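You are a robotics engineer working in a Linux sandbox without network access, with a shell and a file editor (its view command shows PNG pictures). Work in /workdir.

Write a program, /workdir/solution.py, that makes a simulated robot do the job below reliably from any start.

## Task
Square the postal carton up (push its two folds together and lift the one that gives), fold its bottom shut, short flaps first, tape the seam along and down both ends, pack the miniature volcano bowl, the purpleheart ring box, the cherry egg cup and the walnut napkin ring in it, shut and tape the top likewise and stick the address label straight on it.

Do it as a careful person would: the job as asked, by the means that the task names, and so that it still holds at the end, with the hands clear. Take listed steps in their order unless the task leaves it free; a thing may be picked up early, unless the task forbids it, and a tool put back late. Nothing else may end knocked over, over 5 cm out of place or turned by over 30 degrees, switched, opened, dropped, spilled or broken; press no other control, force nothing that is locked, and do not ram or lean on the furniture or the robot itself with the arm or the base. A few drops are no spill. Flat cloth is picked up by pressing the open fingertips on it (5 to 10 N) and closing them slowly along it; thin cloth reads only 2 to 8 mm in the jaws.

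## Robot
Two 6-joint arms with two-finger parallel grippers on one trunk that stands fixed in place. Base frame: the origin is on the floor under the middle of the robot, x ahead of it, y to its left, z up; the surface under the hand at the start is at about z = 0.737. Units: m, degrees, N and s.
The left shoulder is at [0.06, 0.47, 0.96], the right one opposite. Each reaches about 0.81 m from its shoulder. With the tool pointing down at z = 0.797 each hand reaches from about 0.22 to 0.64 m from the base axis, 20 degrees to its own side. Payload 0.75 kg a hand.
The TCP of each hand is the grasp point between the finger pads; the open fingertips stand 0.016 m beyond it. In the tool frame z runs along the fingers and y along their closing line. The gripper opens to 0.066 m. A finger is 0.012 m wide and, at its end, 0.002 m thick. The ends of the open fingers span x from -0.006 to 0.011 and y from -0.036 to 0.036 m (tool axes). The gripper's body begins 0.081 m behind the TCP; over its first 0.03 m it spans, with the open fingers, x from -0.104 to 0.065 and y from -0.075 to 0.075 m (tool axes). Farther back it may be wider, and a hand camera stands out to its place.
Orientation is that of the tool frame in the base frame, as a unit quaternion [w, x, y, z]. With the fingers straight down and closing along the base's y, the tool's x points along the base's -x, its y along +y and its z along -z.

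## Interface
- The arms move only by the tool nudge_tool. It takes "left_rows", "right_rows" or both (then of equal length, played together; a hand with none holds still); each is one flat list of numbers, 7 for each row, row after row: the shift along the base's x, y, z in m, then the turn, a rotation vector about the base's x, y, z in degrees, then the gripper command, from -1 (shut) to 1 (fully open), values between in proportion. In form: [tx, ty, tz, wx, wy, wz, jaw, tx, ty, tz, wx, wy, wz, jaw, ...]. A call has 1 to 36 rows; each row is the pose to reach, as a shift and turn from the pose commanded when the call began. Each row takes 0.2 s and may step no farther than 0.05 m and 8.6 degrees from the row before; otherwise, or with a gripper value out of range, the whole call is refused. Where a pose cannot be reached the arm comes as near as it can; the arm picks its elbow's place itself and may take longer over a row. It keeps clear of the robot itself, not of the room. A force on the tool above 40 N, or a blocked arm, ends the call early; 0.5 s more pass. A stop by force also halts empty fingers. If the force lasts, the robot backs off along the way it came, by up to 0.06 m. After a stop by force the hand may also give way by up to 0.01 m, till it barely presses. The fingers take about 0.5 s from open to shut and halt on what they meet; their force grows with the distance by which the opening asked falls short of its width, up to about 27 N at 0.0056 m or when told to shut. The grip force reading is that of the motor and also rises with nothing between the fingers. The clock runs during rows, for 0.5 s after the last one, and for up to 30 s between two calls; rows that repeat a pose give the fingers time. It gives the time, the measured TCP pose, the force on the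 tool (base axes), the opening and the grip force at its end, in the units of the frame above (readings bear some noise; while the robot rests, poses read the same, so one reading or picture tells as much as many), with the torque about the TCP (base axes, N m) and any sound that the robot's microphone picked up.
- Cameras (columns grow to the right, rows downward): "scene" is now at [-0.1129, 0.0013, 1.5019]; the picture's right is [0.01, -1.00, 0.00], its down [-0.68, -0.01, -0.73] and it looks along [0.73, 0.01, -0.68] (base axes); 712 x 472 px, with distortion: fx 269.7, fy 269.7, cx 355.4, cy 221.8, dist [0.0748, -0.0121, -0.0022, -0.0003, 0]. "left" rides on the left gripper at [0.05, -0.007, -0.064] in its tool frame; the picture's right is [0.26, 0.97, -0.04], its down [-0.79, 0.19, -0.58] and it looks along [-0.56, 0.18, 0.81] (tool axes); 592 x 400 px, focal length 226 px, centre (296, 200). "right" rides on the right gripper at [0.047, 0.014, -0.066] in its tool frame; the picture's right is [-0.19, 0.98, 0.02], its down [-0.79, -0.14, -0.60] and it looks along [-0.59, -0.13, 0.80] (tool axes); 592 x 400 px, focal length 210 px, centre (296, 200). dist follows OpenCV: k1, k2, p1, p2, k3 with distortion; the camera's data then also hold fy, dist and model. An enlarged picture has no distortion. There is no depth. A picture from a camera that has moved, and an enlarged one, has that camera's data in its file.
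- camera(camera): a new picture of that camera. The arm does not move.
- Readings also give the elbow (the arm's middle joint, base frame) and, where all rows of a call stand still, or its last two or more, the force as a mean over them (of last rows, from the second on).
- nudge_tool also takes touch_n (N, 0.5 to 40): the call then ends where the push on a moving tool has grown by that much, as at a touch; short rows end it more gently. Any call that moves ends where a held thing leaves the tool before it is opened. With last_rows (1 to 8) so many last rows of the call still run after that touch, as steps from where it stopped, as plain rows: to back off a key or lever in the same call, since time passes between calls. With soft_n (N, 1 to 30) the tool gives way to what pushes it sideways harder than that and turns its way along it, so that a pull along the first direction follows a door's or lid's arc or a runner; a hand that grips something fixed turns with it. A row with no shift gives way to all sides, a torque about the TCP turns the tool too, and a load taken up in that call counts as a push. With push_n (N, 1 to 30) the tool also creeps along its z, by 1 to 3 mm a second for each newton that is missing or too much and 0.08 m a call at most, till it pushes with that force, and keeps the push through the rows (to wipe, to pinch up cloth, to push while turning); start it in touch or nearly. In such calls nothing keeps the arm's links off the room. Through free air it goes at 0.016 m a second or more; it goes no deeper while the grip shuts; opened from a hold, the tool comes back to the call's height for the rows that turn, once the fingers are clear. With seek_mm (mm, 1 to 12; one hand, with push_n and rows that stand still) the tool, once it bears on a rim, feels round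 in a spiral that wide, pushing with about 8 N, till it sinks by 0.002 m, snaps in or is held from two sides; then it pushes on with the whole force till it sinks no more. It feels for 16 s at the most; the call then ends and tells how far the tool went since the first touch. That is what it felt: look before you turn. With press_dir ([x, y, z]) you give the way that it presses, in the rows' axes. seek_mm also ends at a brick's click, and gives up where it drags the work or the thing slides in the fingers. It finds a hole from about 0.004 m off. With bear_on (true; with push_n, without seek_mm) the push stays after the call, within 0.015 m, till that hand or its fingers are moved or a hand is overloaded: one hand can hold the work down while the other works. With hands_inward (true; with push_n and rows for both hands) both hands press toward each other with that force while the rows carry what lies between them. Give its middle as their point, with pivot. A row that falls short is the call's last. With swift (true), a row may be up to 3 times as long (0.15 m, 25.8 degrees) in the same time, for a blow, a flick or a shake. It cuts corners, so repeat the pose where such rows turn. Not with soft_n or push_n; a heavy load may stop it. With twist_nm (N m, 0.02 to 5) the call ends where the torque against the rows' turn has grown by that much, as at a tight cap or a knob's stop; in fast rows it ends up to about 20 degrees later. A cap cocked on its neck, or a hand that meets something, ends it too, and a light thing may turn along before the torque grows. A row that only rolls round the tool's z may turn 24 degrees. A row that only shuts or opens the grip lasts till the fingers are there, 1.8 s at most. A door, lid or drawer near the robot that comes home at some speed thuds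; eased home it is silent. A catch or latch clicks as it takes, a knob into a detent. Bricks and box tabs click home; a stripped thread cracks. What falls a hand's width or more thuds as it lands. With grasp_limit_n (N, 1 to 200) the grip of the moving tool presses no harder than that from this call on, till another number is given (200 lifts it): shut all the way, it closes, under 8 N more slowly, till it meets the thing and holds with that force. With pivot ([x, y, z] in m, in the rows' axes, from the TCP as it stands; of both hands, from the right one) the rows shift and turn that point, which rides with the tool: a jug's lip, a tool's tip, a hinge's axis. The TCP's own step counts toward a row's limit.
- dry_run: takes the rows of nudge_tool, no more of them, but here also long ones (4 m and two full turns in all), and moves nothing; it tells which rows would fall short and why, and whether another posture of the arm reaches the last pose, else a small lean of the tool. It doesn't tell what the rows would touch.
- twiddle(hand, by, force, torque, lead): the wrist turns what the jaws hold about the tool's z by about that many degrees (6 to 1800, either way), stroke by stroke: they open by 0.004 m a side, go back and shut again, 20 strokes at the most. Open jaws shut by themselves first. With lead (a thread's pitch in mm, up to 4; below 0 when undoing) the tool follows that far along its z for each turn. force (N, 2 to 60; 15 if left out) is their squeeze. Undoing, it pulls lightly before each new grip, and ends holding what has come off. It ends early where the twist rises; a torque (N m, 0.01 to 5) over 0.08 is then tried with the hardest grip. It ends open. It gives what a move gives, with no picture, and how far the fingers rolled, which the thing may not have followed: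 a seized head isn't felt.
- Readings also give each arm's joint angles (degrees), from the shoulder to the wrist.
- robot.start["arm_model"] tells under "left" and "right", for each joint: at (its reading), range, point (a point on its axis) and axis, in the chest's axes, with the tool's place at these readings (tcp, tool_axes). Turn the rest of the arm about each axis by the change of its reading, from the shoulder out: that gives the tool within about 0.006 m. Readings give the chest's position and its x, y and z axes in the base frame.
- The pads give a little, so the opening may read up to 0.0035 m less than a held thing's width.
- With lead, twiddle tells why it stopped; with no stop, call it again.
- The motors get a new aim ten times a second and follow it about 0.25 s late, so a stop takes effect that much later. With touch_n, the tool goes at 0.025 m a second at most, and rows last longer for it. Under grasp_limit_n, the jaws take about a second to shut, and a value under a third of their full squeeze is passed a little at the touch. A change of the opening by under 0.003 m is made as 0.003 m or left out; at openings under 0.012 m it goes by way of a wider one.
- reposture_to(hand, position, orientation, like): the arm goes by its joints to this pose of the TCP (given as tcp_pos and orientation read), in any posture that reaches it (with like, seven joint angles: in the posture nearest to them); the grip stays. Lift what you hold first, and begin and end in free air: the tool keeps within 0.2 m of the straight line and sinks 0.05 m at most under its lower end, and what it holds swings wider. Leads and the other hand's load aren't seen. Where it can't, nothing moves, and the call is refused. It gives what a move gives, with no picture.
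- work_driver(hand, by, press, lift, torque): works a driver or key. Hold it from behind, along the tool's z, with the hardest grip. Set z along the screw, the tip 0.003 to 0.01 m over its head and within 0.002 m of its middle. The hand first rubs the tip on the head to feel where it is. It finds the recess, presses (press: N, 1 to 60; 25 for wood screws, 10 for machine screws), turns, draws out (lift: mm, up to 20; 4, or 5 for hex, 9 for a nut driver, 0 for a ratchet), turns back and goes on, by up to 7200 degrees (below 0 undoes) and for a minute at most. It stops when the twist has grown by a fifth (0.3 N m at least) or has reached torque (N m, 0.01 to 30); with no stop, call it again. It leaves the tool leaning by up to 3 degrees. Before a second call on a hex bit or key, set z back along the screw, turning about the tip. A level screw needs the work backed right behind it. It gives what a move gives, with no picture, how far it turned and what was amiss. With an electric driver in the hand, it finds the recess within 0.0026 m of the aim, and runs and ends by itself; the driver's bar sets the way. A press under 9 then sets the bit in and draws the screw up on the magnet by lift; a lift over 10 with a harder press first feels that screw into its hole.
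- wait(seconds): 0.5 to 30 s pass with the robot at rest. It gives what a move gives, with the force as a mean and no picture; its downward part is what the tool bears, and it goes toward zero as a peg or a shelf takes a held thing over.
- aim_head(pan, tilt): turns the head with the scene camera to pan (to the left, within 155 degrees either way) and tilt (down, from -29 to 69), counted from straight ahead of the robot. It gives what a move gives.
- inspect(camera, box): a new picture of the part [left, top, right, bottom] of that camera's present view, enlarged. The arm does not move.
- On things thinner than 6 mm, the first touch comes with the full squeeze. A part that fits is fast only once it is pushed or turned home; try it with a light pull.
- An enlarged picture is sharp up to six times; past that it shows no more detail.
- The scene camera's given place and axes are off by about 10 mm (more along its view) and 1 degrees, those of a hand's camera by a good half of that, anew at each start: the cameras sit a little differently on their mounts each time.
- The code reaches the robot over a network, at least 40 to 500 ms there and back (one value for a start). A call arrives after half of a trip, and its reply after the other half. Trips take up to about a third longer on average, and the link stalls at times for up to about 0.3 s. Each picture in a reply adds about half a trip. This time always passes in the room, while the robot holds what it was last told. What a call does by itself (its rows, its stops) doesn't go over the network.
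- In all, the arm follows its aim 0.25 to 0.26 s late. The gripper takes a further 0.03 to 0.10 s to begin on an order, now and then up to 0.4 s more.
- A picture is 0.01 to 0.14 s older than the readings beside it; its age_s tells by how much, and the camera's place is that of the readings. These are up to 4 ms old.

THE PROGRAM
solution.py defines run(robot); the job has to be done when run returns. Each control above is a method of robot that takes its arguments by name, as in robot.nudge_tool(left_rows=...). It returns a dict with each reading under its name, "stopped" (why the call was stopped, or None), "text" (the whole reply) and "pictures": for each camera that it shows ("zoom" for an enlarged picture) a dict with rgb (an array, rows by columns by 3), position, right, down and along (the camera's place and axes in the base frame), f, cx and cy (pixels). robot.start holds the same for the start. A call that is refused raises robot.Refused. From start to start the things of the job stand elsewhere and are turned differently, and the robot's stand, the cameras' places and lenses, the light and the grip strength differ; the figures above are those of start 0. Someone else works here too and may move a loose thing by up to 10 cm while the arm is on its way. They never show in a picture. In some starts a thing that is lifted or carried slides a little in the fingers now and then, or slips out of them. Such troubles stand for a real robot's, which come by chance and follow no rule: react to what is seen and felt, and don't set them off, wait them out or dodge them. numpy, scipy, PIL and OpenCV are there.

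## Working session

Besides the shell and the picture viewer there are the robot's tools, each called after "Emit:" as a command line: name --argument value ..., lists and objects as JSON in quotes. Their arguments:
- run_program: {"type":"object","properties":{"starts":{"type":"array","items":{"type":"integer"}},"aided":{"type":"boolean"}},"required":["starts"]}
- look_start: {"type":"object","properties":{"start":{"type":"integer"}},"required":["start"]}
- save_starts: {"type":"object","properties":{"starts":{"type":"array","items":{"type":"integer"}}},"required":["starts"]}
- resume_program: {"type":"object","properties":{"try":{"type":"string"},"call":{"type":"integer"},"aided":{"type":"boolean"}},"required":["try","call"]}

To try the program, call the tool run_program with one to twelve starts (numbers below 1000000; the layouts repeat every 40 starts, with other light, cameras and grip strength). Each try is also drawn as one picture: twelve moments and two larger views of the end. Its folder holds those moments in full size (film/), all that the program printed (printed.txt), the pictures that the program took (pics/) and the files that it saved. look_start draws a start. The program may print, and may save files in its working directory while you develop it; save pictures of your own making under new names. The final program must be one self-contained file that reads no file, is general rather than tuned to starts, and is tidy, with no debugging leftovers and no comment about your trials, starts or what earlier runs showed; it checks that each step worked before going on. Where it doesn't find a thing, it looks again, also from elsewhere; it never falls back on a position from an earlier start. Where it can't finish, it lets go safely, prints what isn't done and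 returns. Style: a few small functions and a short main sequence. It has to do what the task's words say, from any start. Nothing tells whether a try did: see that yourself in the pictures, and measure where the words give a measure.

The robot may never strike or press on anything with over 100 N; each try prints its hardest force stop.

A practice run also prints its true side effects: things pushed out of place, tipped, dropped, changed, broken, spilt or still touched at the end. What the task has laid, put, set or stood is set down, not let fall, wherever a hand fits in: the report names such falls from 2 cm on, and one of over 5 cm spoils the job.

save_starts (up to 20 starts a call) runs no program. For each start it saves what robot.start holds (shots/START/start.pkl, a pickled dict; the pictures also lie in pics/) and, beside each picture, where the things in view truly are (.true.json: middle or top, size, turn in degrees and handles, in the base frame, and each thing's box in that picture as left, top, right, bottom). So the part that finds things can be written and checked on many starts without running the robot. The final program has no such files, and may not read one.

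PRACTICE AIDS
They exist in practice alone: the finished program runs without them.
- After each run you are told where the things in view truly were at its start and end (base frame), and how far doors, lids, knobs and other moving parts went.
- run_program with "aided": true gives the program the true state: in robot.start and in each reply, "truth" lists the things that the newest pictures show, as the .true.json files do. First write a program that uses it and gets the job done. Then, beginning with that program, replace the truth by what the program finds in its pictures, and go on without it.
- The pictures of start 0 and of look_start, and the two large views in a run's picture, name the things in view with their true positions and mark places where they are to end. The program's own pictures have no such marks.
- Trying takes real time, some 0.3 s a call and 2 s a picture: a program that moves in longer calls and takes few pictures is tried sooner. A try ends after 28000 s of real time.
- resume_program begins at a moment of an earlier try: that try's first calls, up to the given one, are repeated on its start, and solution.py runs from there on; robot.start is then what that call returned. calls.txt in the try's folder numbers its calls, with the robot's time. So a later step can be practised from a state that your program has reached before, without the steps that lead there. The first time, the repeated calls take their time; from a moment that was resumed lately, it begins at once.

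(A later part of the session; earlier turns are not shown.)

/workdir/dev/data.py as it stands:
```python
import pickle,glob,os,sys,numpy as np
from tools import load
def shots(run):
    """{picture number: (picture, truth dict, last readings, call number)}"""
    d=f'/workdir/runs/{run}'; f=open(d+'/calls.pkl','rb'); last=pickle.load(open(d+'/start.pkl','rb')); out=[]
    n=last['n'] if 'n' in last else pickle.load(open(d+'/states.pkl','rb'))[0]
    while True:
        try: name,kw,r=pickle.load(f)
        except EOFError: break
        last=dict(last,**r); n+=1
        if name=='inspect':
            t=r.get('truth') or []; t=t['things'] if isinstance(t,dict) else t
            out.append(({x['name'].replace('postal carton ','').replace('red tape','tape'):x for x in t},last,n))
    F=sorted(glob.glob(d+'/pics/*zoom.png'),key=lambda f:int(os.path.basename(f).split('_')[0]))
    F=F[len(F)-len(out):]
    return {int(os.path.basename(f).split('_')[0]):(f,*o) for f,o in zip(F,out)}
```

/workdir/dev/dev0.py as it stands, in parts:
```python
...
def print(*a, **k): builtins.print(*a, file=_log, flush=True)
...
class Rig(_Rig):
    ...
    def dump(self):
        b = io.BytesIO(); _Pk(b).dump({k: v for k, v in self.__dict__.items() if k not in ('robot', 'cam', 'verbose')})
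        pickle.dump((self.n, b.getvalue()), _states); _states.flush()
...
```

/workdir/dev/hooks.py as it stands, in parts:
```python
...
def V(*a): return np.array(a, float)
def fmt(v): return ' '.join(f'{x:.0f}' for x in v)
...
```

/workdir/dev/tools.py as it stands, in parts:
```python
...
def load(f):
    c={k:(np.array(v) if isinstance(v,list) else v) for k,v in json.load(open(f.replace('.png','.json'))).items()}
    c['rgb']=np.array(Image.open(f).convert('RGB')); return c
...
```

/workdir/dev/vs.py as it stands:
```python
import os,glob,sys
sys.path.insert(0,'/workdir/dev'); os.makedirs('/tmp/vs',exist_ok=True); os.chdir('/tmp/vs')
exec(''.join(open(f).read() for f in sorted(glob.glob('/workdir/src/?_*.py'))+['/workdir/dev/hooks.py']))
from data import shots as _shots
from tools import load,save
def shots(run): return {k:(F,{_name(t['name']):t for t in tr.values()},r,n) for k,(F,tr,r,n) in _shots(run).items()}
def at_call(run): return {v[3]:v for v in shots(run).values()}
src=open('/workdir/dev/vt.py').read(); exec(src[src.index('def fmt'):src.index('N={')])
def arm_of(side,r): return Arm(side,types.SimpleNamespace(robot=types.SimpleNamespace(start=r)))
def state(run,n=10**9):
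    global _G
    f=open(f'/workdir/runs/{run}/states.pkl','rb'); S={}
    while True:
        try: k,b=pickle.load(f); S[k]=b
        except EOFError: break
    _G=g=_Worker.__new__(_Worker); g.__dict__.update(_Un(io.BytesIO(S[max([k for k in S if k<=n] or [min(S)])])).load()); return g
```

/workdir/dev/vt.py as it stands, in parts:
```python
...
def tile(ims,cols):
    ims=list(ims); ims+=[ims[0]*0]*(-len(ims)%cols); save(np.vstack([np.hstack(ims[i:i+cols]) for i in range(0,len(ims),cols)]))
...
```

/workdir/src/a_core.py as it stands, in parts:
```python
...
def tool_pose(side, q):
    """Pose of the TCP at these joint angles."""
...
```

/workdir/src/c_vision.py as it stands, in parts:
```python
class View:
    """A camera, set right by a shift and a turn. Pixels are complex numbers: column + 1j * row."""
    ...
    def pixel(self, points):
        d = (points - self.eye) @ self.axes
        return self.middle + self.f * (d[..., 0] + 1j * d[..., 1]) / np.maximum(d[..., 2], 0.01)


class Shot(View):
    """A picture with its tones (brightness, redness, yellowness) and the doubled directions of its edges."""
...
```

Emit:
run_program --starts '[0,7,9,14,23]' --aided true

```text
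start 0: the program ran to its end; ended at 288 s after 175 calls; force stops 0; side effects: pk box is still touched; picture: runs/080_start0/film.png
truly, at the start (base frame, m): postal carton middle [0.467, -0.113, 0.739], turned -94.0 degrees; miniature volcano bowl middle [0.357, 0.158, 0.747], turned 10.0 degrees; postal carton inside top [0.423, -0.11, 0.816], turned -94.0 degrees; purpleheart ring box middle [0.351, 0.088, 0.756], turned 14.0 degrees; cherry egg cup middle [0.471, 0.107, 0.757], turned 139.0 degrees; walnut napkin ring middle [0.294, -0.045, 0.753], turned 65.0 degrees; address label middle [0.606, 0.053, 0.812], turned -82.0 degrees; jaw screw middle [0.425, 0.255, 0.771], turned 157.0 degrees; jaw screw middle [0.467, 0.237, 0.771], turned 157.0 degrees; jaw screw middle [0.509, 0.219, 0.771], turned 157.0 degrees; postal carton back bottom flap middle [0.369, -0.257, 0.748], turned to 0.0 degrees (shut 90.0, open 0.0); screw rack middle [0.509, 0.219, 0.756], turned -113.0 degrees; postal carton front bottom flap middle [0.379, -0.107, 0.739], turned to 0.0 degrees (shut 90.0, open 0.0); red hex key middle [0.601, 0.18, 0.794], turned -113.0 degrees; jaw screw middle [0.551, 0.201, 0.771], turned 157.0 degrees; postal carton left bottom flap middle [0.384, -0.077, 0.745], turned to 0.0 degrees (shut 90.0, open 0.0)
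truly, at the end (base frame, m): postal carton middle [0.467, -0.113, 0.739], turned -94.0 degrees; miniature volcano bowl middle [0.357, 0.158, 0.747], turned 10.0 degrees; postal carton inside top [0.423, -0.11, 0.816], turned -94.0 degrees; purpleheart ring box middle [0.32, -0.046, 0.935], turned 163.0 degrees; cherry egg cup middle [0.471, 0.107, 0.757], turned 139.0 degrees; walnut napkin ring middle [0.294, -0.045, 0.753], turned 65.0 degrees; address label middle [0.606, 0.053, 0.812], turned -82.0 degrees; postal carton left bottom flap middle [0.384, -0.077, 0.745], turned to 0.0 degrees (shut 90.0, open 0.0); postal carton front bottom flap middle [0.379, -0.107, 0.739], turned to 0.0 degrees (shut 90.0, open 0.0); postal carton left wall middle [0.469, -0.083, 0.745], turned to 2.0 degrees (shut 90.0, open 0.0); postal carton back bottom flap middle [0.369, -0.257, 0.748], turned to 0.0 degrees (shut 90.0, open 0.0); postal carton left top flap middle [0.554, -0.088, 0.745], turned to 0.0 degrees (shut 90.0, open 0.0); postal carton front top flap middle [0.556, -0.118, 0.739], turned to 0.0 degrees (shut 90.0, open 0.0); postal carton back wall middle [0.458, -0.262, 0.748], turned to 178.0 degrees (shut 90.0, open 0.0); jaw screw middle [0.467, 0.237, 0.771], turned 157.0 degrees; jaw screw middle [0.425, 0.255, 0.771], turned 157.0 degrees
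truly, parts that move: postal carton back bottom flap turns from 90 (shut) to 0 (open) degrees: 0 at the start, 0 to 0 on the way, 0 at the end; postal carton front bottom flap turns from 90 (shut) to 0 (open) degrees: 0 at the start, 0 to 0 on the way, 0 at the end; postal carton left bottom flap turns from 90 (shut) to 0 (open) degrees: 0 at the start, 0 to 0 on the way, 0 at the end; postal carton right bottom flap turns from 90 (shut) to 0 (open) degrees: -0 at the start, -0 to -0 on the way, -0 at the end; postal carton left wall turns from 90 (shut) to 0 (open) degrees: 2 at the start, 2 to 2 on the way, 2 at the end; postal carton left top flap turns from 90 (shut) to 0 (open) degrees: 0 at the start, 0 to 0 on the way, 0 at the end; postal carton front top flap turns from 90 (shut) to 0 (open) degrees: 0 at the start, 0 to 0 on the way, 0 at the end; postal carton back wall turns from 90 (shut) to 0 (open) degrees: 178 at the start, 178 to 178 on the way, 178 at the end

start 7: the program ran to its end; ended at 290 s after 172 calls; force stops 0; side effects: pk box is still touched; picture: runs/080_start7/film.png
truly, at the start (base frame, m): postal carton middle [0.473, -0.124, 0.737], turned -75.0 degrees; miniature volcano bowl middle [0.461, 0.034, 0.746], turned -83.0 degrees; postal carton inside top [0.43, -0.135, 0.814], turned -75.0 degrees; purpleheart ring box middle [0.295, 0.096, 0.756], turned -143.0 degrees; cherry egg cup middle [0.355, 0.146, 0.755], turned -115.0 degrees; walnut napkin ring middle [0.392, 0.043, 0.751], turned 124.0 degrees; address label middle [0.576, 0.11, 0.81], turned -76.0 degrees; jaw screw middle [0.359, 0.239, 0.769], turned -163.0 degrees; postal carton front bottom flap middle [0.387, -0.146, 0.737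], turned to 0.0 degrees (shut 90.0, open 0.0); postal carton back bottom flap middle [0.426, -0.291, 0.746], turned to 0.0 degrees (shut 90.0, open 0.0); postal carton left bottom flap middle [0.384, -0.116, 0.743], turned to 0.0 degrees (shut 90.0, open 0.0); jaw screw middle [0.403, 0.252, 0.769], turned -163.0 degrees; jaw screw middle [0.446, 0.266, 0.769], turned -163.0 degrees; postal carton back wall middle [0.512, -0.268, 0.746], turned to 178.0 degrees (shut 90.0, open 0.0); postal carton left wall middle [0.466, -0.094, 0.743], turned to 2.0 degrees (shut 90.0, open 0.0); screw rack middle [0.446, 0.266, 0.754], turned -73.0 degrees
truly, at the end (base frame, m): postal carton middle [0.473, -0.124, 0.737], turned -75.0 degrees; miniature volcano bowl middle [0.461, 0.034, 0.746], turned -83.0 degrees; postal carton inside top [0.43, -0.135, 0.814], turned -75.0 degrees; purpleheart ring box middle [0.317, -0.045, 0.934], turned 41.0 degrees; cherry egg cup middle [0.355, 0.146, 0.755], turned -115.0 degrees; walnut napkin ring middle [0.392, 0.043, 0.751], turned 124.0 degrees; address label middle [0.576, 0.11, 0.81], turned -76.0 degrees; postal carton left bottom flap middle [0.384, -0.116, 0.743], turned to 0.0 degrees (shut 90.0, open 0.0); postal carton front bottom flap middle [0.387, -0.146, 0.737], turned to 0.0 degrees (shut 90.0, open 0.0); postal carton left wall middle [0.466, -0.094, 0.743], turned to 2.0 degrees (shut 90.0, open 0.0); postal carton left top flap middle [0.548, -0.073, 0.743], turned to 0.0 degrees (shut 90.0, open 0.0); postal carton front top flap middle [0.559, -0.101, 0.737], turned to 0.0 degrees (shut 90.0, open 0.0); jaw screw middle [0.359, 0.239, 0.769], turned -163.0 degrees; postal carton back bottom flap middle [0.426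, -0.291, 0.746], turned to 0.0 degrees (shut 90.0, open 0.0); jaw screw middle [0.403, 0.252, 0.769], turned -163.0 degrees; postal carton back wall middle [0.512, -0.268, 0.746], turned to 178.0 degrees (shut 90.0, open 0.0)
truly, parts that move: postal carton front bottom flap turns from 90 (shut) to 0 (open) degrees: 0 at the start, 0 to 0 on the way, 0 at the end; postal carton back bottom flap turns from 90 (shut) to 0 (open) degrees: 0 at the start, 0 to 0 on the way, 0 at the end; postal carton left bottom flap turns from 90 (shut) to 0 (open) degrees: 0 at the start, 0 to 0 on the way, 0 at the end; postal carton back wall turns from 90 (shut) to 0 (open) degrees: 178 at the start, 178 to 178 on the way, 178 at the end; postal carton left wall turns from 90 (shut) to 0 (open) degrees: 2 at the start, 2 to 2 on the way, 2 at the end; postal carton left top flap turns from 90 (shut) to 0 (open) degrees: 0 at the start, 0 to 0 on the way, 0 at the end; postal carton front top flap turns from 90 (shut) to 0 (open) degrees: 0 at the start, 0 to 0 on the way, 0 at the end; postal carton right bottom flap turns from 90 (shut) to 0 (open) degrees: -0 at the start, -0 to -0 on the way, -0 at the end

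start 9: the program ran to its end; ended at 240 s after 174 calls; force stops 0; side effects: pk box is still touched; picture: runs/080_start9/film.png
truly, at the start (base frame, m): postal carton middle [0.43, -0.087, 0.744], turned -97.0 degrees; miniature volcano bowl middle [0.298, 0.219, 0.753], turned 89.0 degrees; postal carton inside top [0.386, -0.082, 0.821], turned -97.0 degrees; purpleheart ring box middle [0.454, 0.182, 0.765], turned -179.0 degrees; cherry egg cup middle [0.286, 0.027, 0.762], turned -4.0 degrees; walnut napkin ring middle [0.372, 0.061, 0.758], turned 10.0 degrees; address label middle [0.554, 0.099, 0.818], turned -90.0 degrees; jaw screw middle [0.381, 0.335, 0.777], turned 165.0 degrees; jaw screw middle [0.426, 0.323, 0.777], turned 165.0 degrees; jaw screw middle [0.47, 0.311, 0.777], turned 165.0 degrees; red hex key middle [0.566, 0.284, 0.8], turned -106.0 degrees; jaw screw middle [0.514, 0.299, 0.777], turned 165.0 degrees; screw rack middle [0.47, 0.311, 0.761], turned -105.0 degrees; label feeder middle [0.58, 0.099, 0.78], turned -90.0 degrees; postal carton left bottom flap middle [0.349, -0.047, 0.751], turned to 0.0 degrees (shut 90.0, open 0.0); postal carton front bottom flap middle [0.342, -0.076, 0.744], turned to 0.0 degrees (shut 90.0, open 0.0)
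truly, at the end (base frame, m): postal carton middle [0.43, -0.087, 0.744], turned -97.0 degrees; miniature volcano bowl middle [0.298, 0.219, 0.753], turned 89.0 degrees; postal carton inside top [0.386, -0.082, 0.821], turned -97.0 degrees; purpleheart ring box middle [0.304, -0.05, 0.922], turned 5.0 degrees; cherry egg cup middle [0.286, 0.027, 0.762], turned -4.0 degrees; walnut napkin ring middle [0.372, 0.061, 0.758], turned 10.0 degrees; address label middle [0.554, 0.099, 0.818], turned -90.0 degrees; postal carton left bottom flap middle [0.349, -0.047, 0.751], turned to 0.0 degrees (shut 90.0, open 0.0); postal carton front bottom flap middle [0.342, -0.076, 0.744], turned to 0.0 degrees (shut 90.0, open 0.0); postal carton left wall middle [0.434, -0.058, 0.751], turned to 2.0 degrees (shut 90.0, open 0.0); postal carton back bottom flap middle [0.323, -0.225, 0.753], turned to 0.0 degrees (shut 90.0, open 0.0); postal carton left top flap middle [0.518, -0.068, 0.751], turned to 0.0 degrees (shut 90.0, open 0.0); postal carton back wall middle [0.411, -0.236, 0.753], turned to 178.0 degrees (shut 90.0, open 0.0); postal carton front top flap middle [0.518, -0.099, 0.744], turned to 0.0 degrees (shut 90.0, open 0.0); postal carton right wall middle [0.407, -0.266, 0.747], turned to 2.0 degrees (shut 90.0, open 0.0); postal carton back top flap middle [0.499, -0.247, 0.753], turned to 0.0 degrees (shut 90.0, open 0.0)
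truly, parts that move: postal carton left bottom flap turns from 90 (shut) to 0 (open) degrees: 0 at the start, 0 to 0 on the way, 0 at the end; postal carton front bottom flap turns from 90 (shut) to 0 (open) degrees: 0 at the start, 0 to 0 on the way, 0 at the end; postal carton left wall turns from 90 (shut) to 0 (open) degrees: 2 at the start, 2 to 2 on the way, 2 at the end; postal carton left top flap turns from 90 (shut) to 0 (open) degrees: 0 at the start, 0 to 0 on the way, 0 at the end; postal carton front top flap turns from 90 (shut) to 0 (open) degrees: 0 at the start, 0 to 0 on the way, 0 at the end; postal carton back bottom flap turns from 90 (shut) to 0 (open) degrees: 0 at the start, 0 to 0 on the way, 0 at the end; postal carton back wall turns from 90 (shut) to 0 (open) degrees: 178 at the start, 178 to 178 on the way, 178 at the end; postal carton back top flap turns from 90 (shut) to 0 (open) degrees: 0 at the start, 0 to 0 on the way, 0 at the end

start 14: the program ran to its end; ended at 280 s after 174 calls; force stops 0; side effects: pk box is still touched; picture: runs/080_start14/film.png
truly, at the start (base frame, m): postal carton middle [0.423, -0.08, 0.736], turned -85.0 degrees; miniature volcano bowl middle [0.333, 0.197, 0.744], turned -9.0 degrees; postal carton inside top [0.378, -0.083, 0.813], turned -85.0 degrees; purpleheart ring box middle [0.289, 0.101, 0.754], turned 87.0 degrees; cherry egg cup middle [0.36, 0.09, 0.755], turned -6.0 degrees; walnut napkin ring middle [0.437, 0.192, 0.75], turned -70.0 degrees; address label middle [0.605, 0.156, 0.809], turned -87.0 degrees; red hex key middle [0.534, 0.286, 0.791], turned -107.0 degrees; jaw screw middle [0.394, 0.329, 0.768], turned 163.0 degrees; jaw screw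 middle [0.438, 0.315, 0.768], turned 163.0 degrees; jaw screw middle [0.35, 0.343, 0.768], turned 163.0 degrees; jaw screw middle [0.482, 0.302, 0.768], turned 163.0 degrees; screw rack middle [0.438, 0.315, 0.753], turned -107.0 degrees; postal carton left bottom flap middle [0.336, -0.057, 0.742], turned to 0.0 degrees (shut 90.0, open 0.0); postal carton front bottom flap middle [0.334, -0.087, 0.736], turned to 0.0 degrees (shut 90.0, open 0.0); postal carton left wall middle [0.42, -0.05, 0.742], turned to 2.0 degrees (shut 90.0, open 0.0)
truly, at the end (base frame, m): postal carton middle [0.423, -0.08, 0.736], turned -85.0 degrees; miniature volcano bowl middle [0.333, 0.197, 0.744], turned -9.0 degrees; postal carton inside top [0.378, -0.083, 0.813], turned -85.0 degrees; purpleheart ring box middle [0.324, -0.044, 0.944], turned -44.0 degrees; cherry egg cup middle [0.36, 0.09, 0.755], turned -6.0 degrees; walnut napkin ring middle [0.437, 0.192, 0.75], turned -70.0 degrees; address label middle [0.605, 0.156, 0.809], turned -87.0 degrees; postal carton left bottom flap middle [0.336, -0.057, 0.742], turned to 0.0 degrees (shut 90.0, open 0.0); postal carton front bottom flap middle [0.334, -0.087, 0.736], turned to 0.0 degrees (shut 90.0, open 0.0); postal carton left wall middle [0.42, -0.05, 0.742], turned to 2.0 degrees (shut 90.0, open 0.0); postal carton left top flap middle [0.505, -0.042, 0.742], turned to 0.0 degrees (shut 90.0, open 0.0); postal carton front top flap middle [0.511, -0.072, 0.736], turned to 0.0 degrees (shut 90.0, open 0.0); postal carton back bottom flap middle [0.347, -0.236, 0.745], turned to 0.0 degrees (shut 90.0, open 0.0); postal carton back wall middle [0.436, -0.229, 0.745], turned to 178.0 degrees (shut 90.0, open 0.0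); postal carton right wall middle [0.438, -0.259, 0.738], turned to 2.0 degrees (shut 90.0, open 0.0); postal carton back top flap middle [0.524, -0.221, 0.745], turned to 0.0 degrees (shut 90.0, open 0.0)
truly, parts that move: postal carton left bottom flap turns from 90 (shut) to 0 (open) degrees: 0 at the start, 0 to 0 on the way, 0 at the end; postal carton front bottom flap turns from 90 (shut) to 0 (open) degrees: 0 at the start, 0 to 0 on the way, 0 at the end; postal carton left wall turns from 90 (shut) to 0 (open) degrees: 2 at the start, 2 to 2 on the way, 2 at the end; postal carton left top flap turns from 90 (shut) to 0 (open) degrees: 0 at the start, 0 to 0 on the way, 0 at the end; postal carton front top flap turns from 90 (shut) to 0 (open) degrees: 0 at the start, 0 to 0 on the way, 0 at the end; postal carton back bottom flap turns from 90 (shut) to 0 (open) degrees: 0 at the start, 0 to 0 on the way, 0 at the end; postal carton back wall turns from 90 (shut) to 0 (open) degrees: 178 at the start, 178 to 178 on the way, 178 at the end; postal carton back top flap turns from 90 (shut) to 0 (open) degrees: 0 at the start, 0 to 0 on the way, 0 at the end

start 23: the program ran to its end; ended at 227 s after 174 calls; force stops 0; side effects: pk box is still touched; picture: runs/080_start23/film.png
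truly, at the start (base frame, m): postal carton middle [0.464, -0.086, 0.748], turned -92.0 degrees; miniature volcano bowl middle [0.308, 0.203, 0.757], turned 6.0 degrees; postal carton inside top [0.42, -0.085, 0.825], turned -92.0 degrees; purpleheart ring box middle [0.367, 0.11, 0.767], turned -79.0 degrees; cherry egg cup middle [0.395, 0.184, 0.767], turned 90.0 degrees; walnut napkin ring middle [0.436, 0.104, 0.762], turned -62.0 degrees; address label middle [0.56, 0.132, 0.821], turned -82.0 degrees; jaw screw middle [0.415, 0.323, 0.78], turned 167.0 degrees; jaw screw middle [0.37, 0.333, 0.78], turned 167.0 degrees; red hex key middle [0.557, 0.29, 0.803], turned -103.0 degrees; jaw screw middle [0.459, 0.313, 0.78], turned 167.0 degrees; postal carton front bottom flap middle [0.376, -0.083, 0.748], turned to 0.0 degrees (shut 90.0, open 0.0); postal carton left bottom flap middle [0.381, -0.053, 0.754], turned to 0.0 degrees (shut 90.0, open 0.0); postal carton back bottom flap middle [0.37, -0.233, 0.757], turned to 0.0 degrees (shut 90.0, open 0.0); jaw screw middle [0.504, 0.302, 0.78], turned 167.0 degrees; screw rack middle [0.459, 0.313, 0.765], turned -103.0 degrees
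truly, at the end (base frame, m): postal carton middle [0.464, -0.086, 0.748], turned -92.0 degrees; miniature volcano bowl middle [0.308, 0.203, 0.757], turned 6.0 degrees; postal carton inside top [0.42, -0.085, 0.825], turned -92.0 degrees; purpleheart ring box middle [0.324, -0.047, 0.939], turned 134.0 degrees; cherry egg cup middle [0.395, 0.184, 0.767], turned 90.0 degrees; walnut napkin ring middle [0.436, 0.104, 0.762], turned -62.0 degrees; address label middle [0.56, 0.132, 0.821], turned -82.0 degrees; postal carton left bottom flap middle [0.381, -0.053, 0.754], turned to 0.0 degrees (shut 90.0, open 0.0); postal carton front bottom flap middle [0.376, -0.083, 0.748], turned to 0.0 degrees (shut 90.0, open 0.0); postal carton left wall middle [0.466, -0.056, 0.754], turned to 2.0 degrees (shut 90.0, open 0.0); postal carton back bottom flap middle [0.37, -0.233, 0.757], turned to 0.0 degrees (shut 90.0, open 0.0); postal carton left top flap middle [0.55, -0.06, 0.754], turned to 0.0 degrees (shut 90.0, open 0.0); postal carton back wall middle [0.458, -0.236, 0.757], turned to 178.0 degrees (shut 90.0, open 0.0); postal carton front top flap middle [0.553, -0.09, 0.748], turned to 0.0 degrees (shut 90.0, open 0.0); postal carton right wall middle [0.457, -0.266, 0.75], turned to 2.0 degrees (shut 90.0, open 0.0); postal carton back top flap middle [0.547, -0.24, 0.757], turned to 0.0 degrees (shut 90.0, open 0.0)
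truly, parts that move: postal carton front bottom flap turns from 90 (shut) to 0 (open) degrees: 0 at the start, 0 to 0 on the way, 0 at the end; postal carton left bottom flap turns from 90 (shut) to 0 (open) degrees: 0 at the start, 0 to 0 on the way, 0 at the end; postal carton back bottom flap turns from 90 (shut) to 0 (open) degrees: 0 at the start, 0 to 0 on the way, 0 at the end; postal carton left wall turns from 90 (shut) to 0 (open) degrees: 2 at the start, 2 to 2 on the way, 2 at the end; postal carton left top flap turns from 90 (shut) to 0 (open) degrees: 0 at the start, 0 to 0 on the way, 0 at the end; postal carton front top flap turns from 90 (shut) to 0 (open) degrees: 0 at the start, 0 to 0 on the way, 0 at the end; postal carton back wall turns from 90 (shut) to 0 (open) degrees: 178 at the start, 178 to 178 on the way, 178 at the end; postal carton back top flap turns from 90 (shut) to 0 (open) degrees: 0 at the start, 0 to 0 on the way, 0 at the end
```

```bash
cd /workdir/dev && cat > t8.py <<'E'
from vs import *
J6=[0,1,3,4,5,6]
def jac(side,q,pt):
    p0,R0=tool_pose(side,q); return np.array([(p+R@pt-p0-R0@pt)/.01 for p,R in (tool_pose(side,q+.01*e) for e in np.eye(7))]).T
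def grav(side,q):
    # lever of hand mass and forearm mass about each joint
    return np.degrees(jac(side,q,-.11*Z)[2]),np.degrees(jac(side,q,V(-.02,0,-.11))[2])
SS=(0,7,9,14,23); H={s:pickle.load(open(f'/workdir/runs/080_start{s}/D.pkl','rb'))['held'] for s in SS}
if __name__=='__main__':
  for s in SS:
    A=dict(tool=[],off=[],sag=[],sgn=[],way=[],base=[]); y=[]
    for side,p,R,q,way,t,gp in H[s]:
        J=jac(side,q,.005*Z)[:,J6]*1000; L=grav(side,q)[1][J6]; y.append((V(*t['centre'])-p)*1000)
        A['tool'].append(R); A['off'].append(J[:,:5]); A['sag'].append(-(J*L)[:,1:5]); A['sgn'].append(-(J*np.tanh(L/.01))[:,3:5]); A['way'].append((J*way[J6])[:,:5]); A['base'].append(np.eye(3))
    y=np.concatenate(y); print('start',s,len(H[s]))
    for keys in (['tool'],['tool','off'],['tool','off','sag'],['tool','off','sgn'],['tool','off','sag','sgn','way','base']):
        M=np.hstack([np.vstack(A[k]) for k in keys]); x=np.linalg.solve(M.T@M+.05*np.eye(M.shape[1]),M.T@y); r=y-M@x; print('  ',keys[-1],f'{r.std():.2f}',fmt(x,1))
E
OMP_NUM_THREADS=1 python3 t8.py
```

```text
start 0 36
   tool 0.91 -4.2 -0.3 9.5
   off 0.53 -4.2 0.3 9.3 0.2 0.1 -0.1 -0.3 0.0
   sag 0.52 -4.1 0.3 9.1 0.2 0.2 -0.0 -0.3 0.1 -0.1 -0.4 -0.7 -1.7
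   sgn 0.52 -4.1 0.3 9.2 0.2 0.1 -0.1 -0.3 0.0 -0.0 -0.1
   base 0.44 -4.1 0.3 9.2 0.1 0.1 -0.2 -0.3 0.0 0.0 -0.1 0.1 -1.4 -0.0 -0.0 0.0 0.0 0.1 0.1 0.0 -1.2 -0.3 -0.7
start 7 36
   tool 2.97 -9.3 -2.5 7.2
   off 0.92 -9.5 -0.6 6.2 0.5 -0.2 0.8 -0.1 -1.9
   sag 0.88 -9.3 -0.6 6.3 0.5 -0.6 1.4 -0.2 -1.9 0.7 -1.9 -1.3 -0.4
   sgn 0.92 -9.4 -0.6 6.1 0.5 -0.2 0.8 -0.1 -1.9 -0.1 -0.0
   base 0.48 -9.6 -0.7 8.1 0.1 -0.1 0.4 -0.1 -2.2 0.2 -0.2 -0.6 0.2 0.0 -0.0 -0.0 0.0 0.1 0.1 0.0 -5.2 0.2 1.2
start 9 36
   tool 7.55 -8.4 -4.5 8.8
   off 1.32 -9.0 -0.1 5.8 2.2 0.0 0.7 -3.9 -2.7
   sag 1.29 -8.8 -0.1 5.9 2.2 -0.3 1.5 -4.0 -2.7 0.7 -2.7 -0.9 0.7
   sgn 1.32 -8.9 -0.1 5.7 2.2 0.0 0.7 -3.9 -2.7 -0.1 -0.0
   base 0.59 -9.2 0.0 7.2 1.3 0.8 0.3 -3.9 -2.8 -0.4 -0.2 -0.0 -0.4 -0.0 0.0 0.0 0.1 0.1 0.1 0.1 -8.1 -3.4 3.2
start 14 36
   tool 1.35 -7.7 0.3 6.3
   off 0.52 -7.8 0.6 6.5 -0.1 -0.1 0.2 0.9 -0.2
   sag 0.51 -7.7 0.6 6.3 -0.1 -0.1 0.5 0.9 -0.2 0.1 -1.2 -1.5 -0.7
   sgn 0.51 -7.7 0.7 6.3 -0.1 -0.1 0.2 0.9 -0.2 -0.1 -0.1
   base 0.36 -7.7 0.6 7.2 -0.2 0.3 -0.1 0.9 -0.4 -0.3 -0.0 0.6 -0.1 -0.1 -0.1 0.0 0.0 0.1 0.1 0.0 -1.9 0.8 1.3
start 23 36
   tool 1.25 -5.1 -0.5 6.8
   off 0.63 -4.8 0.1 8.2 0.0 -0.3 0.2 0.4 -0.4
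   sag 0.62 -4.8 0.1 8.0 0.0 -0.2 0.3 0.4 -0.4 -0.1 -0.6 -0.4 -0.7
   sgn 0.63 -4.8 0.1 8.1 0.0 -0.3 0.2 0.4 -0.4 -0.0 -0.0
   base 0.48 -4.9 0.0 8.5 -0.1 -0.3 -0.0 0.4 -0.5 -0.0 0.1 0.4 -0.9 -0.1 -0.0 -0.0 0.0 -0.0 0.1 -0.0 -2.0 0.3 -1.6
```

```bash
cd /workdir/dev && cat > t9.py <<'E'
from t8 import *
TIP=V([(-5,0,16),(5,0,16),(5,2,16),(-5,2,16)],[(-13,0,-10),(13,0,-10),(13,13,-10),(-13,13,-10)])/1000
def mask(before,shot):
    change=shot.tone-before.tone
    finger=np.median(shot.tone[change[...,0]<np.percentile(change[...,0],3)],0)
    return np.float32(norm(change,axis=-1)>np.maximum(.25,norm(shot.tone-finger,axis=-1))), norm(before.tone-finger,axis=-1)>.35
def sight(shot,M,arm,s,TIP=TIP):
    tip=arm.tip+s*arm.gap/2*arm.R[:,1]; c=shot.pixel(tip)
    P=shot.pixel(tip+(TIP.reshape(-1,3)*(1,s,1)-.016*Z)@arm.R.T)-c+40+40j
    t=cv2.fillConvexPoly(np.zeros((81,81),np.float32),cv2.convexHull(np.int32(np.c_[P.real,P.imag]*16)),1,shift=4)
    t=2*t-cv2.dilate(t,np.ones((21,21)))
    sc=cv2.filter2D(M,-1,t/abs(t).sum(),borderType=cv2.BORDER_CONSTANT); _,q,_,(x,y)=cv2.minMaxLoc(sc)
    return q,x+1j*y,P-40-40j
if __name__=='__main__':
  ims=[]; out={}; raw=[]
  for s in SS:
    S=at_call(f'080_start{s}'); out[s]=[]
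    for side,b,n,way in pickle.load(open(f'/workdir/runs/080_start{s}/D.pkl','rb'))['tips']:
        before,shot=(Shot(load(S[k][0]),np.zeros(6)) for k in(b,n)); arm=arm_of(side,S[n][2]); m,known=mask(before,shot); M=(2*m-1)*known
        for k in (1,-1):
            q,p,P=sight(shot,M,arm,k); v=View(load(S[n][0]),np.zeros(6)); out[s].append((side,arm.p,arm.R,k*arm.gap/2,q,p,v.__dict__))
            if s==9:
                im=(shot.rgb*2.).clip(0,255).astype(np.uint8); im[m>0,2]=130; Q=P+p; cv2.polylines(im,[cv2.convexHull(np.int32(np.c_[Q.real,Q.imag].round()))],True,(255,255,0)); ims.append(cv2.putText(cv2.getRectSubPix(im,(115,115),(p.real,p.imag)),f'{q:.2f}',(0,10),0,.4,(255,255,255)))
  pickle.dump(out,open('/tmp/tips.pkl','wb')); tile(ims,12)
E
OMP_NUM_THREADS=1 python3 t9.py
```

```text
(no output)
```

View /workdir/pics/m.png

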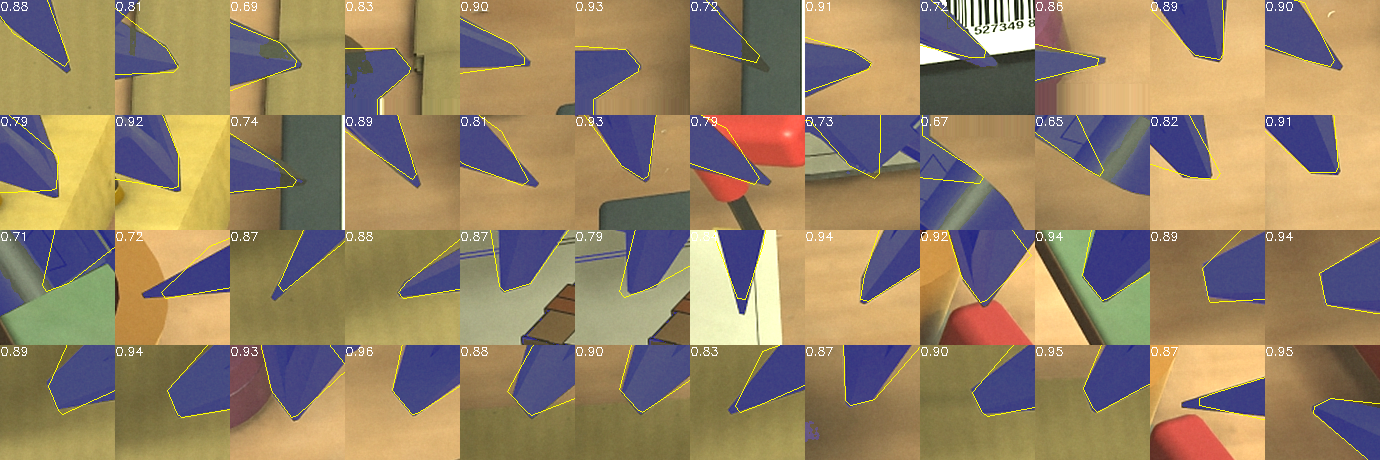

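```bash
cd /workdir && wc -l src/* && cat src/a_core.py
```

```text
  233 src/a_core.py
  123 src/b_plan.py
  138 src/c_vision.py
  218 src/d_things.py
  116 src/e_items.py
  269 src/f_carton.py
  199 src/g_tape.py
   79 src/h_label.py
   63 src/i_job.py
 1438 total
"""Square a postal carton up, shut and tape its bottom, pack it, shut and tape its top, and label it."""
import re
from collections import namedtuple
from contextlib import suppress
from functools import partial
from itertools import product, takewhile

import cv2
import numpy as np
from numpy.linalg import norm
from scipy.optimize import least_squares
from scipy.spatial import ConvexHull
from scipy.spatial.transform import Rotation as Rot

X, Y, Z = np.eye(3)
SIDE = {"left": 1.0, "right": -1.0}


class Failed(Exception):
    """A step of the job could not be done."""


def unit(v):
    v = np.asarray(v, float)
    return v / norm(v)


def turn(axis, degrees):
    return Rot.from_rotvec(unit(axis) * np.radians(degrees)).as_matrix()


def rotvec(R):
    return np.degrees(Rot.from_matrix(R).as_rotvec())


def tool_axes(along, camera_side):
    """Tool orientation with the fingers along one vector and the camera toward the other."""
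    z = unit(along)
    x = unit(camera_side - z * (z @ camera_side))
    return np.column_stack([x, np.cross(z, x), z])


DOWN = tool_axes(-Z, -X)
UPPER, FORE, HAND, KINK = 0.306, 0.300, 0.200, 11.3


def joints(side, p, R):
    """Joint angles that put the TCP at this pose, or None if it is out of reach."""
    w = p - HAND * R[:, 2] - np.array([0.06, 0.47 * SIDE[side], 0.96])
    r, d = np.hypot(w[0], w[1]), norm(w)
    if d > UPPER + FORE - 1e-3:
        return None
    yaw = np.degrees(np.arctan2(w[1], w[0]))
    bend = np.degrees(np.arccos((d * d - UPPER ** 2 - FORE ** 2) / (2 * UPPER * FORE)))
    lean = np.degrees(np.arctan2(r, w[2]) - np.arccos((d * d + UPPER ** 2 - FORE ** 2) / (2 * UPPER * d)))
    F = turn(Z, yaw) @ turn(Y, lean + bend - 90)
    M = F.T @ R @ np.array([[0, 0, -1], [0, 1, 0], [1, 0, 0.]])
    a, b, c = Rot.from_matrix(M).as_euler("XYX", degrees=True)
    s = -SIDE[side]
    return np.array([s * yaw, lean - KINK, 0, bend + KINK, s * a, b, s * c])


def tool_pose(side, q):
    """Pose of the TCP at these joint angles."""
    s = -SIDE[side]
    upper = turn(Z, s * q[0]) @ turn(Y, q[1] + KINK)
    fore = upper @ turn(Y, q[3] - KINK - 90)
    R = fore @ Rot.from_euler("XYX", [s * q[4], q[5], s * q[6]], degrees=True).as_matrix() @ np.array([[0, 0, 1], [0, 1, 0], [-1, 0, 0.]])
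    return np.array([0.06, 0.47 * SIDE[side], 0.96]) + UPPER * upper[:, 2] + FORE * fore[:, 0] + HAND * R[:, 2], R


LOW = np.array([-175, -104, -999, 2, -175, -105, -175.])
HIGH = np.array([175, 70, 999, 178, 175, 126, 175.])
STIFFNESS = np.array([72, 210, 1, 210, 65, 100, 7.])
SAG = np.array([0, 2.2, 0, 2.0, 4.0, 2.0, 0])
FRICTION = np.array([0.25, 0.03, 0, 0.38, 0.2, 0.1, 0.35])
LOAD_FRICTION = np.array([0, 1.15, 0, 0.3, 0.5, 0.3, 0])
OPEN, SHUT, NO_PUSH = 1.0, -1.0, np.zeros(3)
Pose = namedtuple("Pose", "p R jaw push", defaults=(None, None, None, NO_PUSH))
Tool = namedtuple("Tool", "tip centre weight")
FINGERS = Tool(0.016 * Z, 0 * Z, 0.0)


def tip_at(point, R, jaw=None, push=NO_PUSH):
    """The pose that puts the fingertips at a point, pushing with a force."""
    return Pose(point - 0.016 * R[:, 2], R, jaw, push)


def margin(q):
    """Degrees left to the nearest joint limit."""
    return -99.0 if q is None else float(min((q - LOW).min(), (HIGH - q).min()))


def blend(R0, R1, t):
    return Rot.from_rotvec(np.radians(rotvec(R1 @ R0.T)) * t).as_matrix() @ R0


def strides(a, b, step, swing):
    """How many rows it takes from one pose to another."""
    return max(1, int(np.ceil(max(norm(b.p - a.p) / step, norm(rotvec(b.R @ a.R.T)) / swing, norm(b.push - a.push) / 3))))


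def between(a, b, count):
    return [Pose(a.p + (b.p - a.p) * t, blend(a.R, b.R, t), b.jaw, a.push + (b.push - a.push) * t)
            for t in np.arange(1, count + 1) / count]


class Arm:
    """One arm: its readings, the pose wanted of it, and the pose commanded to get there."""
    tool = FINGERS

    def __init__(self, side, rig):
        self.side, self.rig, self.trim = side, rig, np.zeros((2, 7))
        self.read(rig.robot.start)
        self.rest(OPEN)

    def move(self, *poses, **options):
        self.rig.move(*({self: pose} for pose in poses), **options)

    def swing(self, pose):
        self.rig.swing(**{self.side: pose})

    def read(self, reply):
        s = self.side
        if s + "_tcp_pos" in reply:
            self.p = np.array(reply[s + "_tcp_pos"], float)
            self.R = Rot.from_quat(np.roll(reply[s + "_orientation"], -1)).as_matrix()
            self.tip = self.p + 0.016 * self.R[:, 2]
            self.force = np.array(reply[s + "_contact_force"], float)
            self.gap = reply[s + "_finger_gap"]
            self.q = np.array(reply[s + "_joint angles"], float)

    def command(self, pose):
        """The pose to command next so that the soft, sticky joints come to rest at the wanted one."""
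        q = joints(self.side, pose.p, pose.R)
        if q is None:
            return pose
        moved = [tool_pose(self.side, q + 0.01 * e) for e in np.eye(7)]
        tip, mass, load = (np.degrees([p - pose.p + (R - pose.R) @ point for p, R in moved]) / 0.01
                           for point in (self.tool.tip, -0.11 * Z, self.tool.centre))
        strain = np.degrees((tip @ pose.push + load[:, 2] * self.tool.weight) / STIFFNESS)
        self.way, self.last = np.clip(self.way + (q + 0.2 * strain - self.last) / 0.15, -1, 1), q + 0.2 * strain
        q = q + strain + SAG * mass[:, 2] + (FRICTION + LOAD_FRICTION * np.abs(mass[:, 2])) * self.way
        return Pose(*tool_pose(self.side, np.clip(q + (self.trim * self.shares()).sum(0), LOW + 0.3, HIGH - 0.3)), pose.jaw)

    def shares(self):
        return np.array([1 + self.way, 1 - self.way]) / 2

    def rest(self, jaw):
        """Aim at the pose that the arm is in."""
        self.goal, self.way, self.last = Pose(self.p, self.R, jaw), np.zeros(7), joints(self.side, self.p, self.R)
        self.last = self.q if self.last is None else self.last
        self.sent = self.command(self.goal)

    def learn(self):
        """After a move in free air, what is missing corrects later moves, mostly those the same way."""
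        wanted, got = (joints(self.side, a.p, a.R) for a in (self.goal, self))
        if wanted is not None and got is not None and abs(got[5]) > 12:
            self.trim = np.clip(self.trim + np.clip(wanted - got, -1, 1) * (0.25 + 0.5 * self.shares()), -2.5, 2.5)


class Rig:
    """The robot with its two arms."""

    def __init__(self, robot):
        self.robot = robot
        self.left, self.right = self.arms = Arm("left", self), Arm("right", self)

    def call(self, name, **arguments):
        reply = getattr(self.robot, name)(**arguments)
        self.left.read(reply)
        self.right.read(reply)
        return reply

    def move(self, *stops, step=0.03, swing=7.0, hold=0, free=False, **options):
        """Straight lines through stops, each a pose for both hands or a dict with that of one."""
        rows = {}
        for stop in stops:
            stop = stop if isinstance(stop, dict) else dict(zip(self.arms, stop))
            count = max(strides(rows.setdefault(arm, [arm.goal])[-1], pose, step, swing) for arm, pose in stop.items())
            for arm, pose in stop.items():
                rows[arm] += between(rows[arm][-1], pose, count)
        self.play({arm: r[1:] + r[-1:] * hold for arm, r in rows.items()}, free, options)

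    def swing(self, left=None, right=None):
        """Through free air joint by joint, over whatever is in the way."""
        ways = {arm: free_way(arm, pose, self.solids()) for arm, pose in zip(self.arms, (left, right))
                if pose and (strides(pose, arm.goal, 0.001, 1) > 1 or pose.jaw not in (None, arm.goal.jaw))}
        if ways:
            count = max(map(len, ways.values()))
            self.play({arm: way + way[-1:] * (count - len(way)) for arm, way in ways.items()}, True, {})

    def play(self, poses, free, options):
        rows = {arm: [(arm.goal, arm.sent)] for arm in poses}
        commands = {arm: [arm.command(pose) for pose in poses[arm]] for arm in poses}
        for i in range(len(next(iter(poses.values())))):
            count = max(strides(rows[arm][-1][1], commands[arm][i], 0.049, 8.4) for arm in poses)
            for arm in poses:
                rows[arm] += [(poses[arm][i], c) for c in between(rows[arm][-1][1], commands[arm][i], count)]
        rows = {arm: r[1:] for arm, r in rows.items()}
        while all(rows.values()):
            count = min(len(list(takewhile(lambda row: norm(rotvec(row[1].R @ arm.sent.R.T)) < 140, r[:36])))
                        for arm, r in rows.items())
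            reply = self.call("nudge_tool", **options, **{
                arm.side + "_rows": [float(v) for _, c in r[:count] for v in (*(c.p - arm.sent.p), *rotvec(c.R @ arm.sent.R.T), c.jaw)]
                for arm, r in rows.items()})
            slip = re.search(r"stopped in row (\d+).*left the tool", reply["text"])
            count = min(count, int(slip[1])) if slip else count
            for arm, r in rows.items():
                arm.goal, arm.sent = r[count - 1]
                rows[arm] = r[count:]
            if reply["stopped"] or "out of reach" in reply["text"]:
                for arm in rows:
                    self.stay(arm)
                if not slip or any(arm.goal.jaw == SHUT and arm.gap < 0.001 for arm in rows):
                    raise Failed("a thing slipped from the hand" if slip else "a move was cut short")
                return self.play({arm: [pose for pose, _ in r] for arm, r in rows.items()}, False, options)
        for arm in rows if free else ():
            if norm(arm.p - poses[arm][-1].p) > 0.022:
                log('  !! resync', arm.side, fmt(1000 * (arm.p - arm.goal.p)))  # dbg
                self.stay(arm)
                arm.move(poses[arm][-1])
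            arm.learn()

    def stay(self, arm):
        """After a move that was cut short, aim at the pose that the arm has got to."""
        arm.rest(arm.goal.jaw)
        c = arm.sent
        try:
            self.call("reposture_to", hand=arm.side, position=c.p.tolist(), like=arm.q.tolist(),
                      orientation=np.roll(Rot.from_matrix(c.R).as_quat(), 1).tolist())
        except self.robot.Refused:
            arm.sent = arm.goal
```

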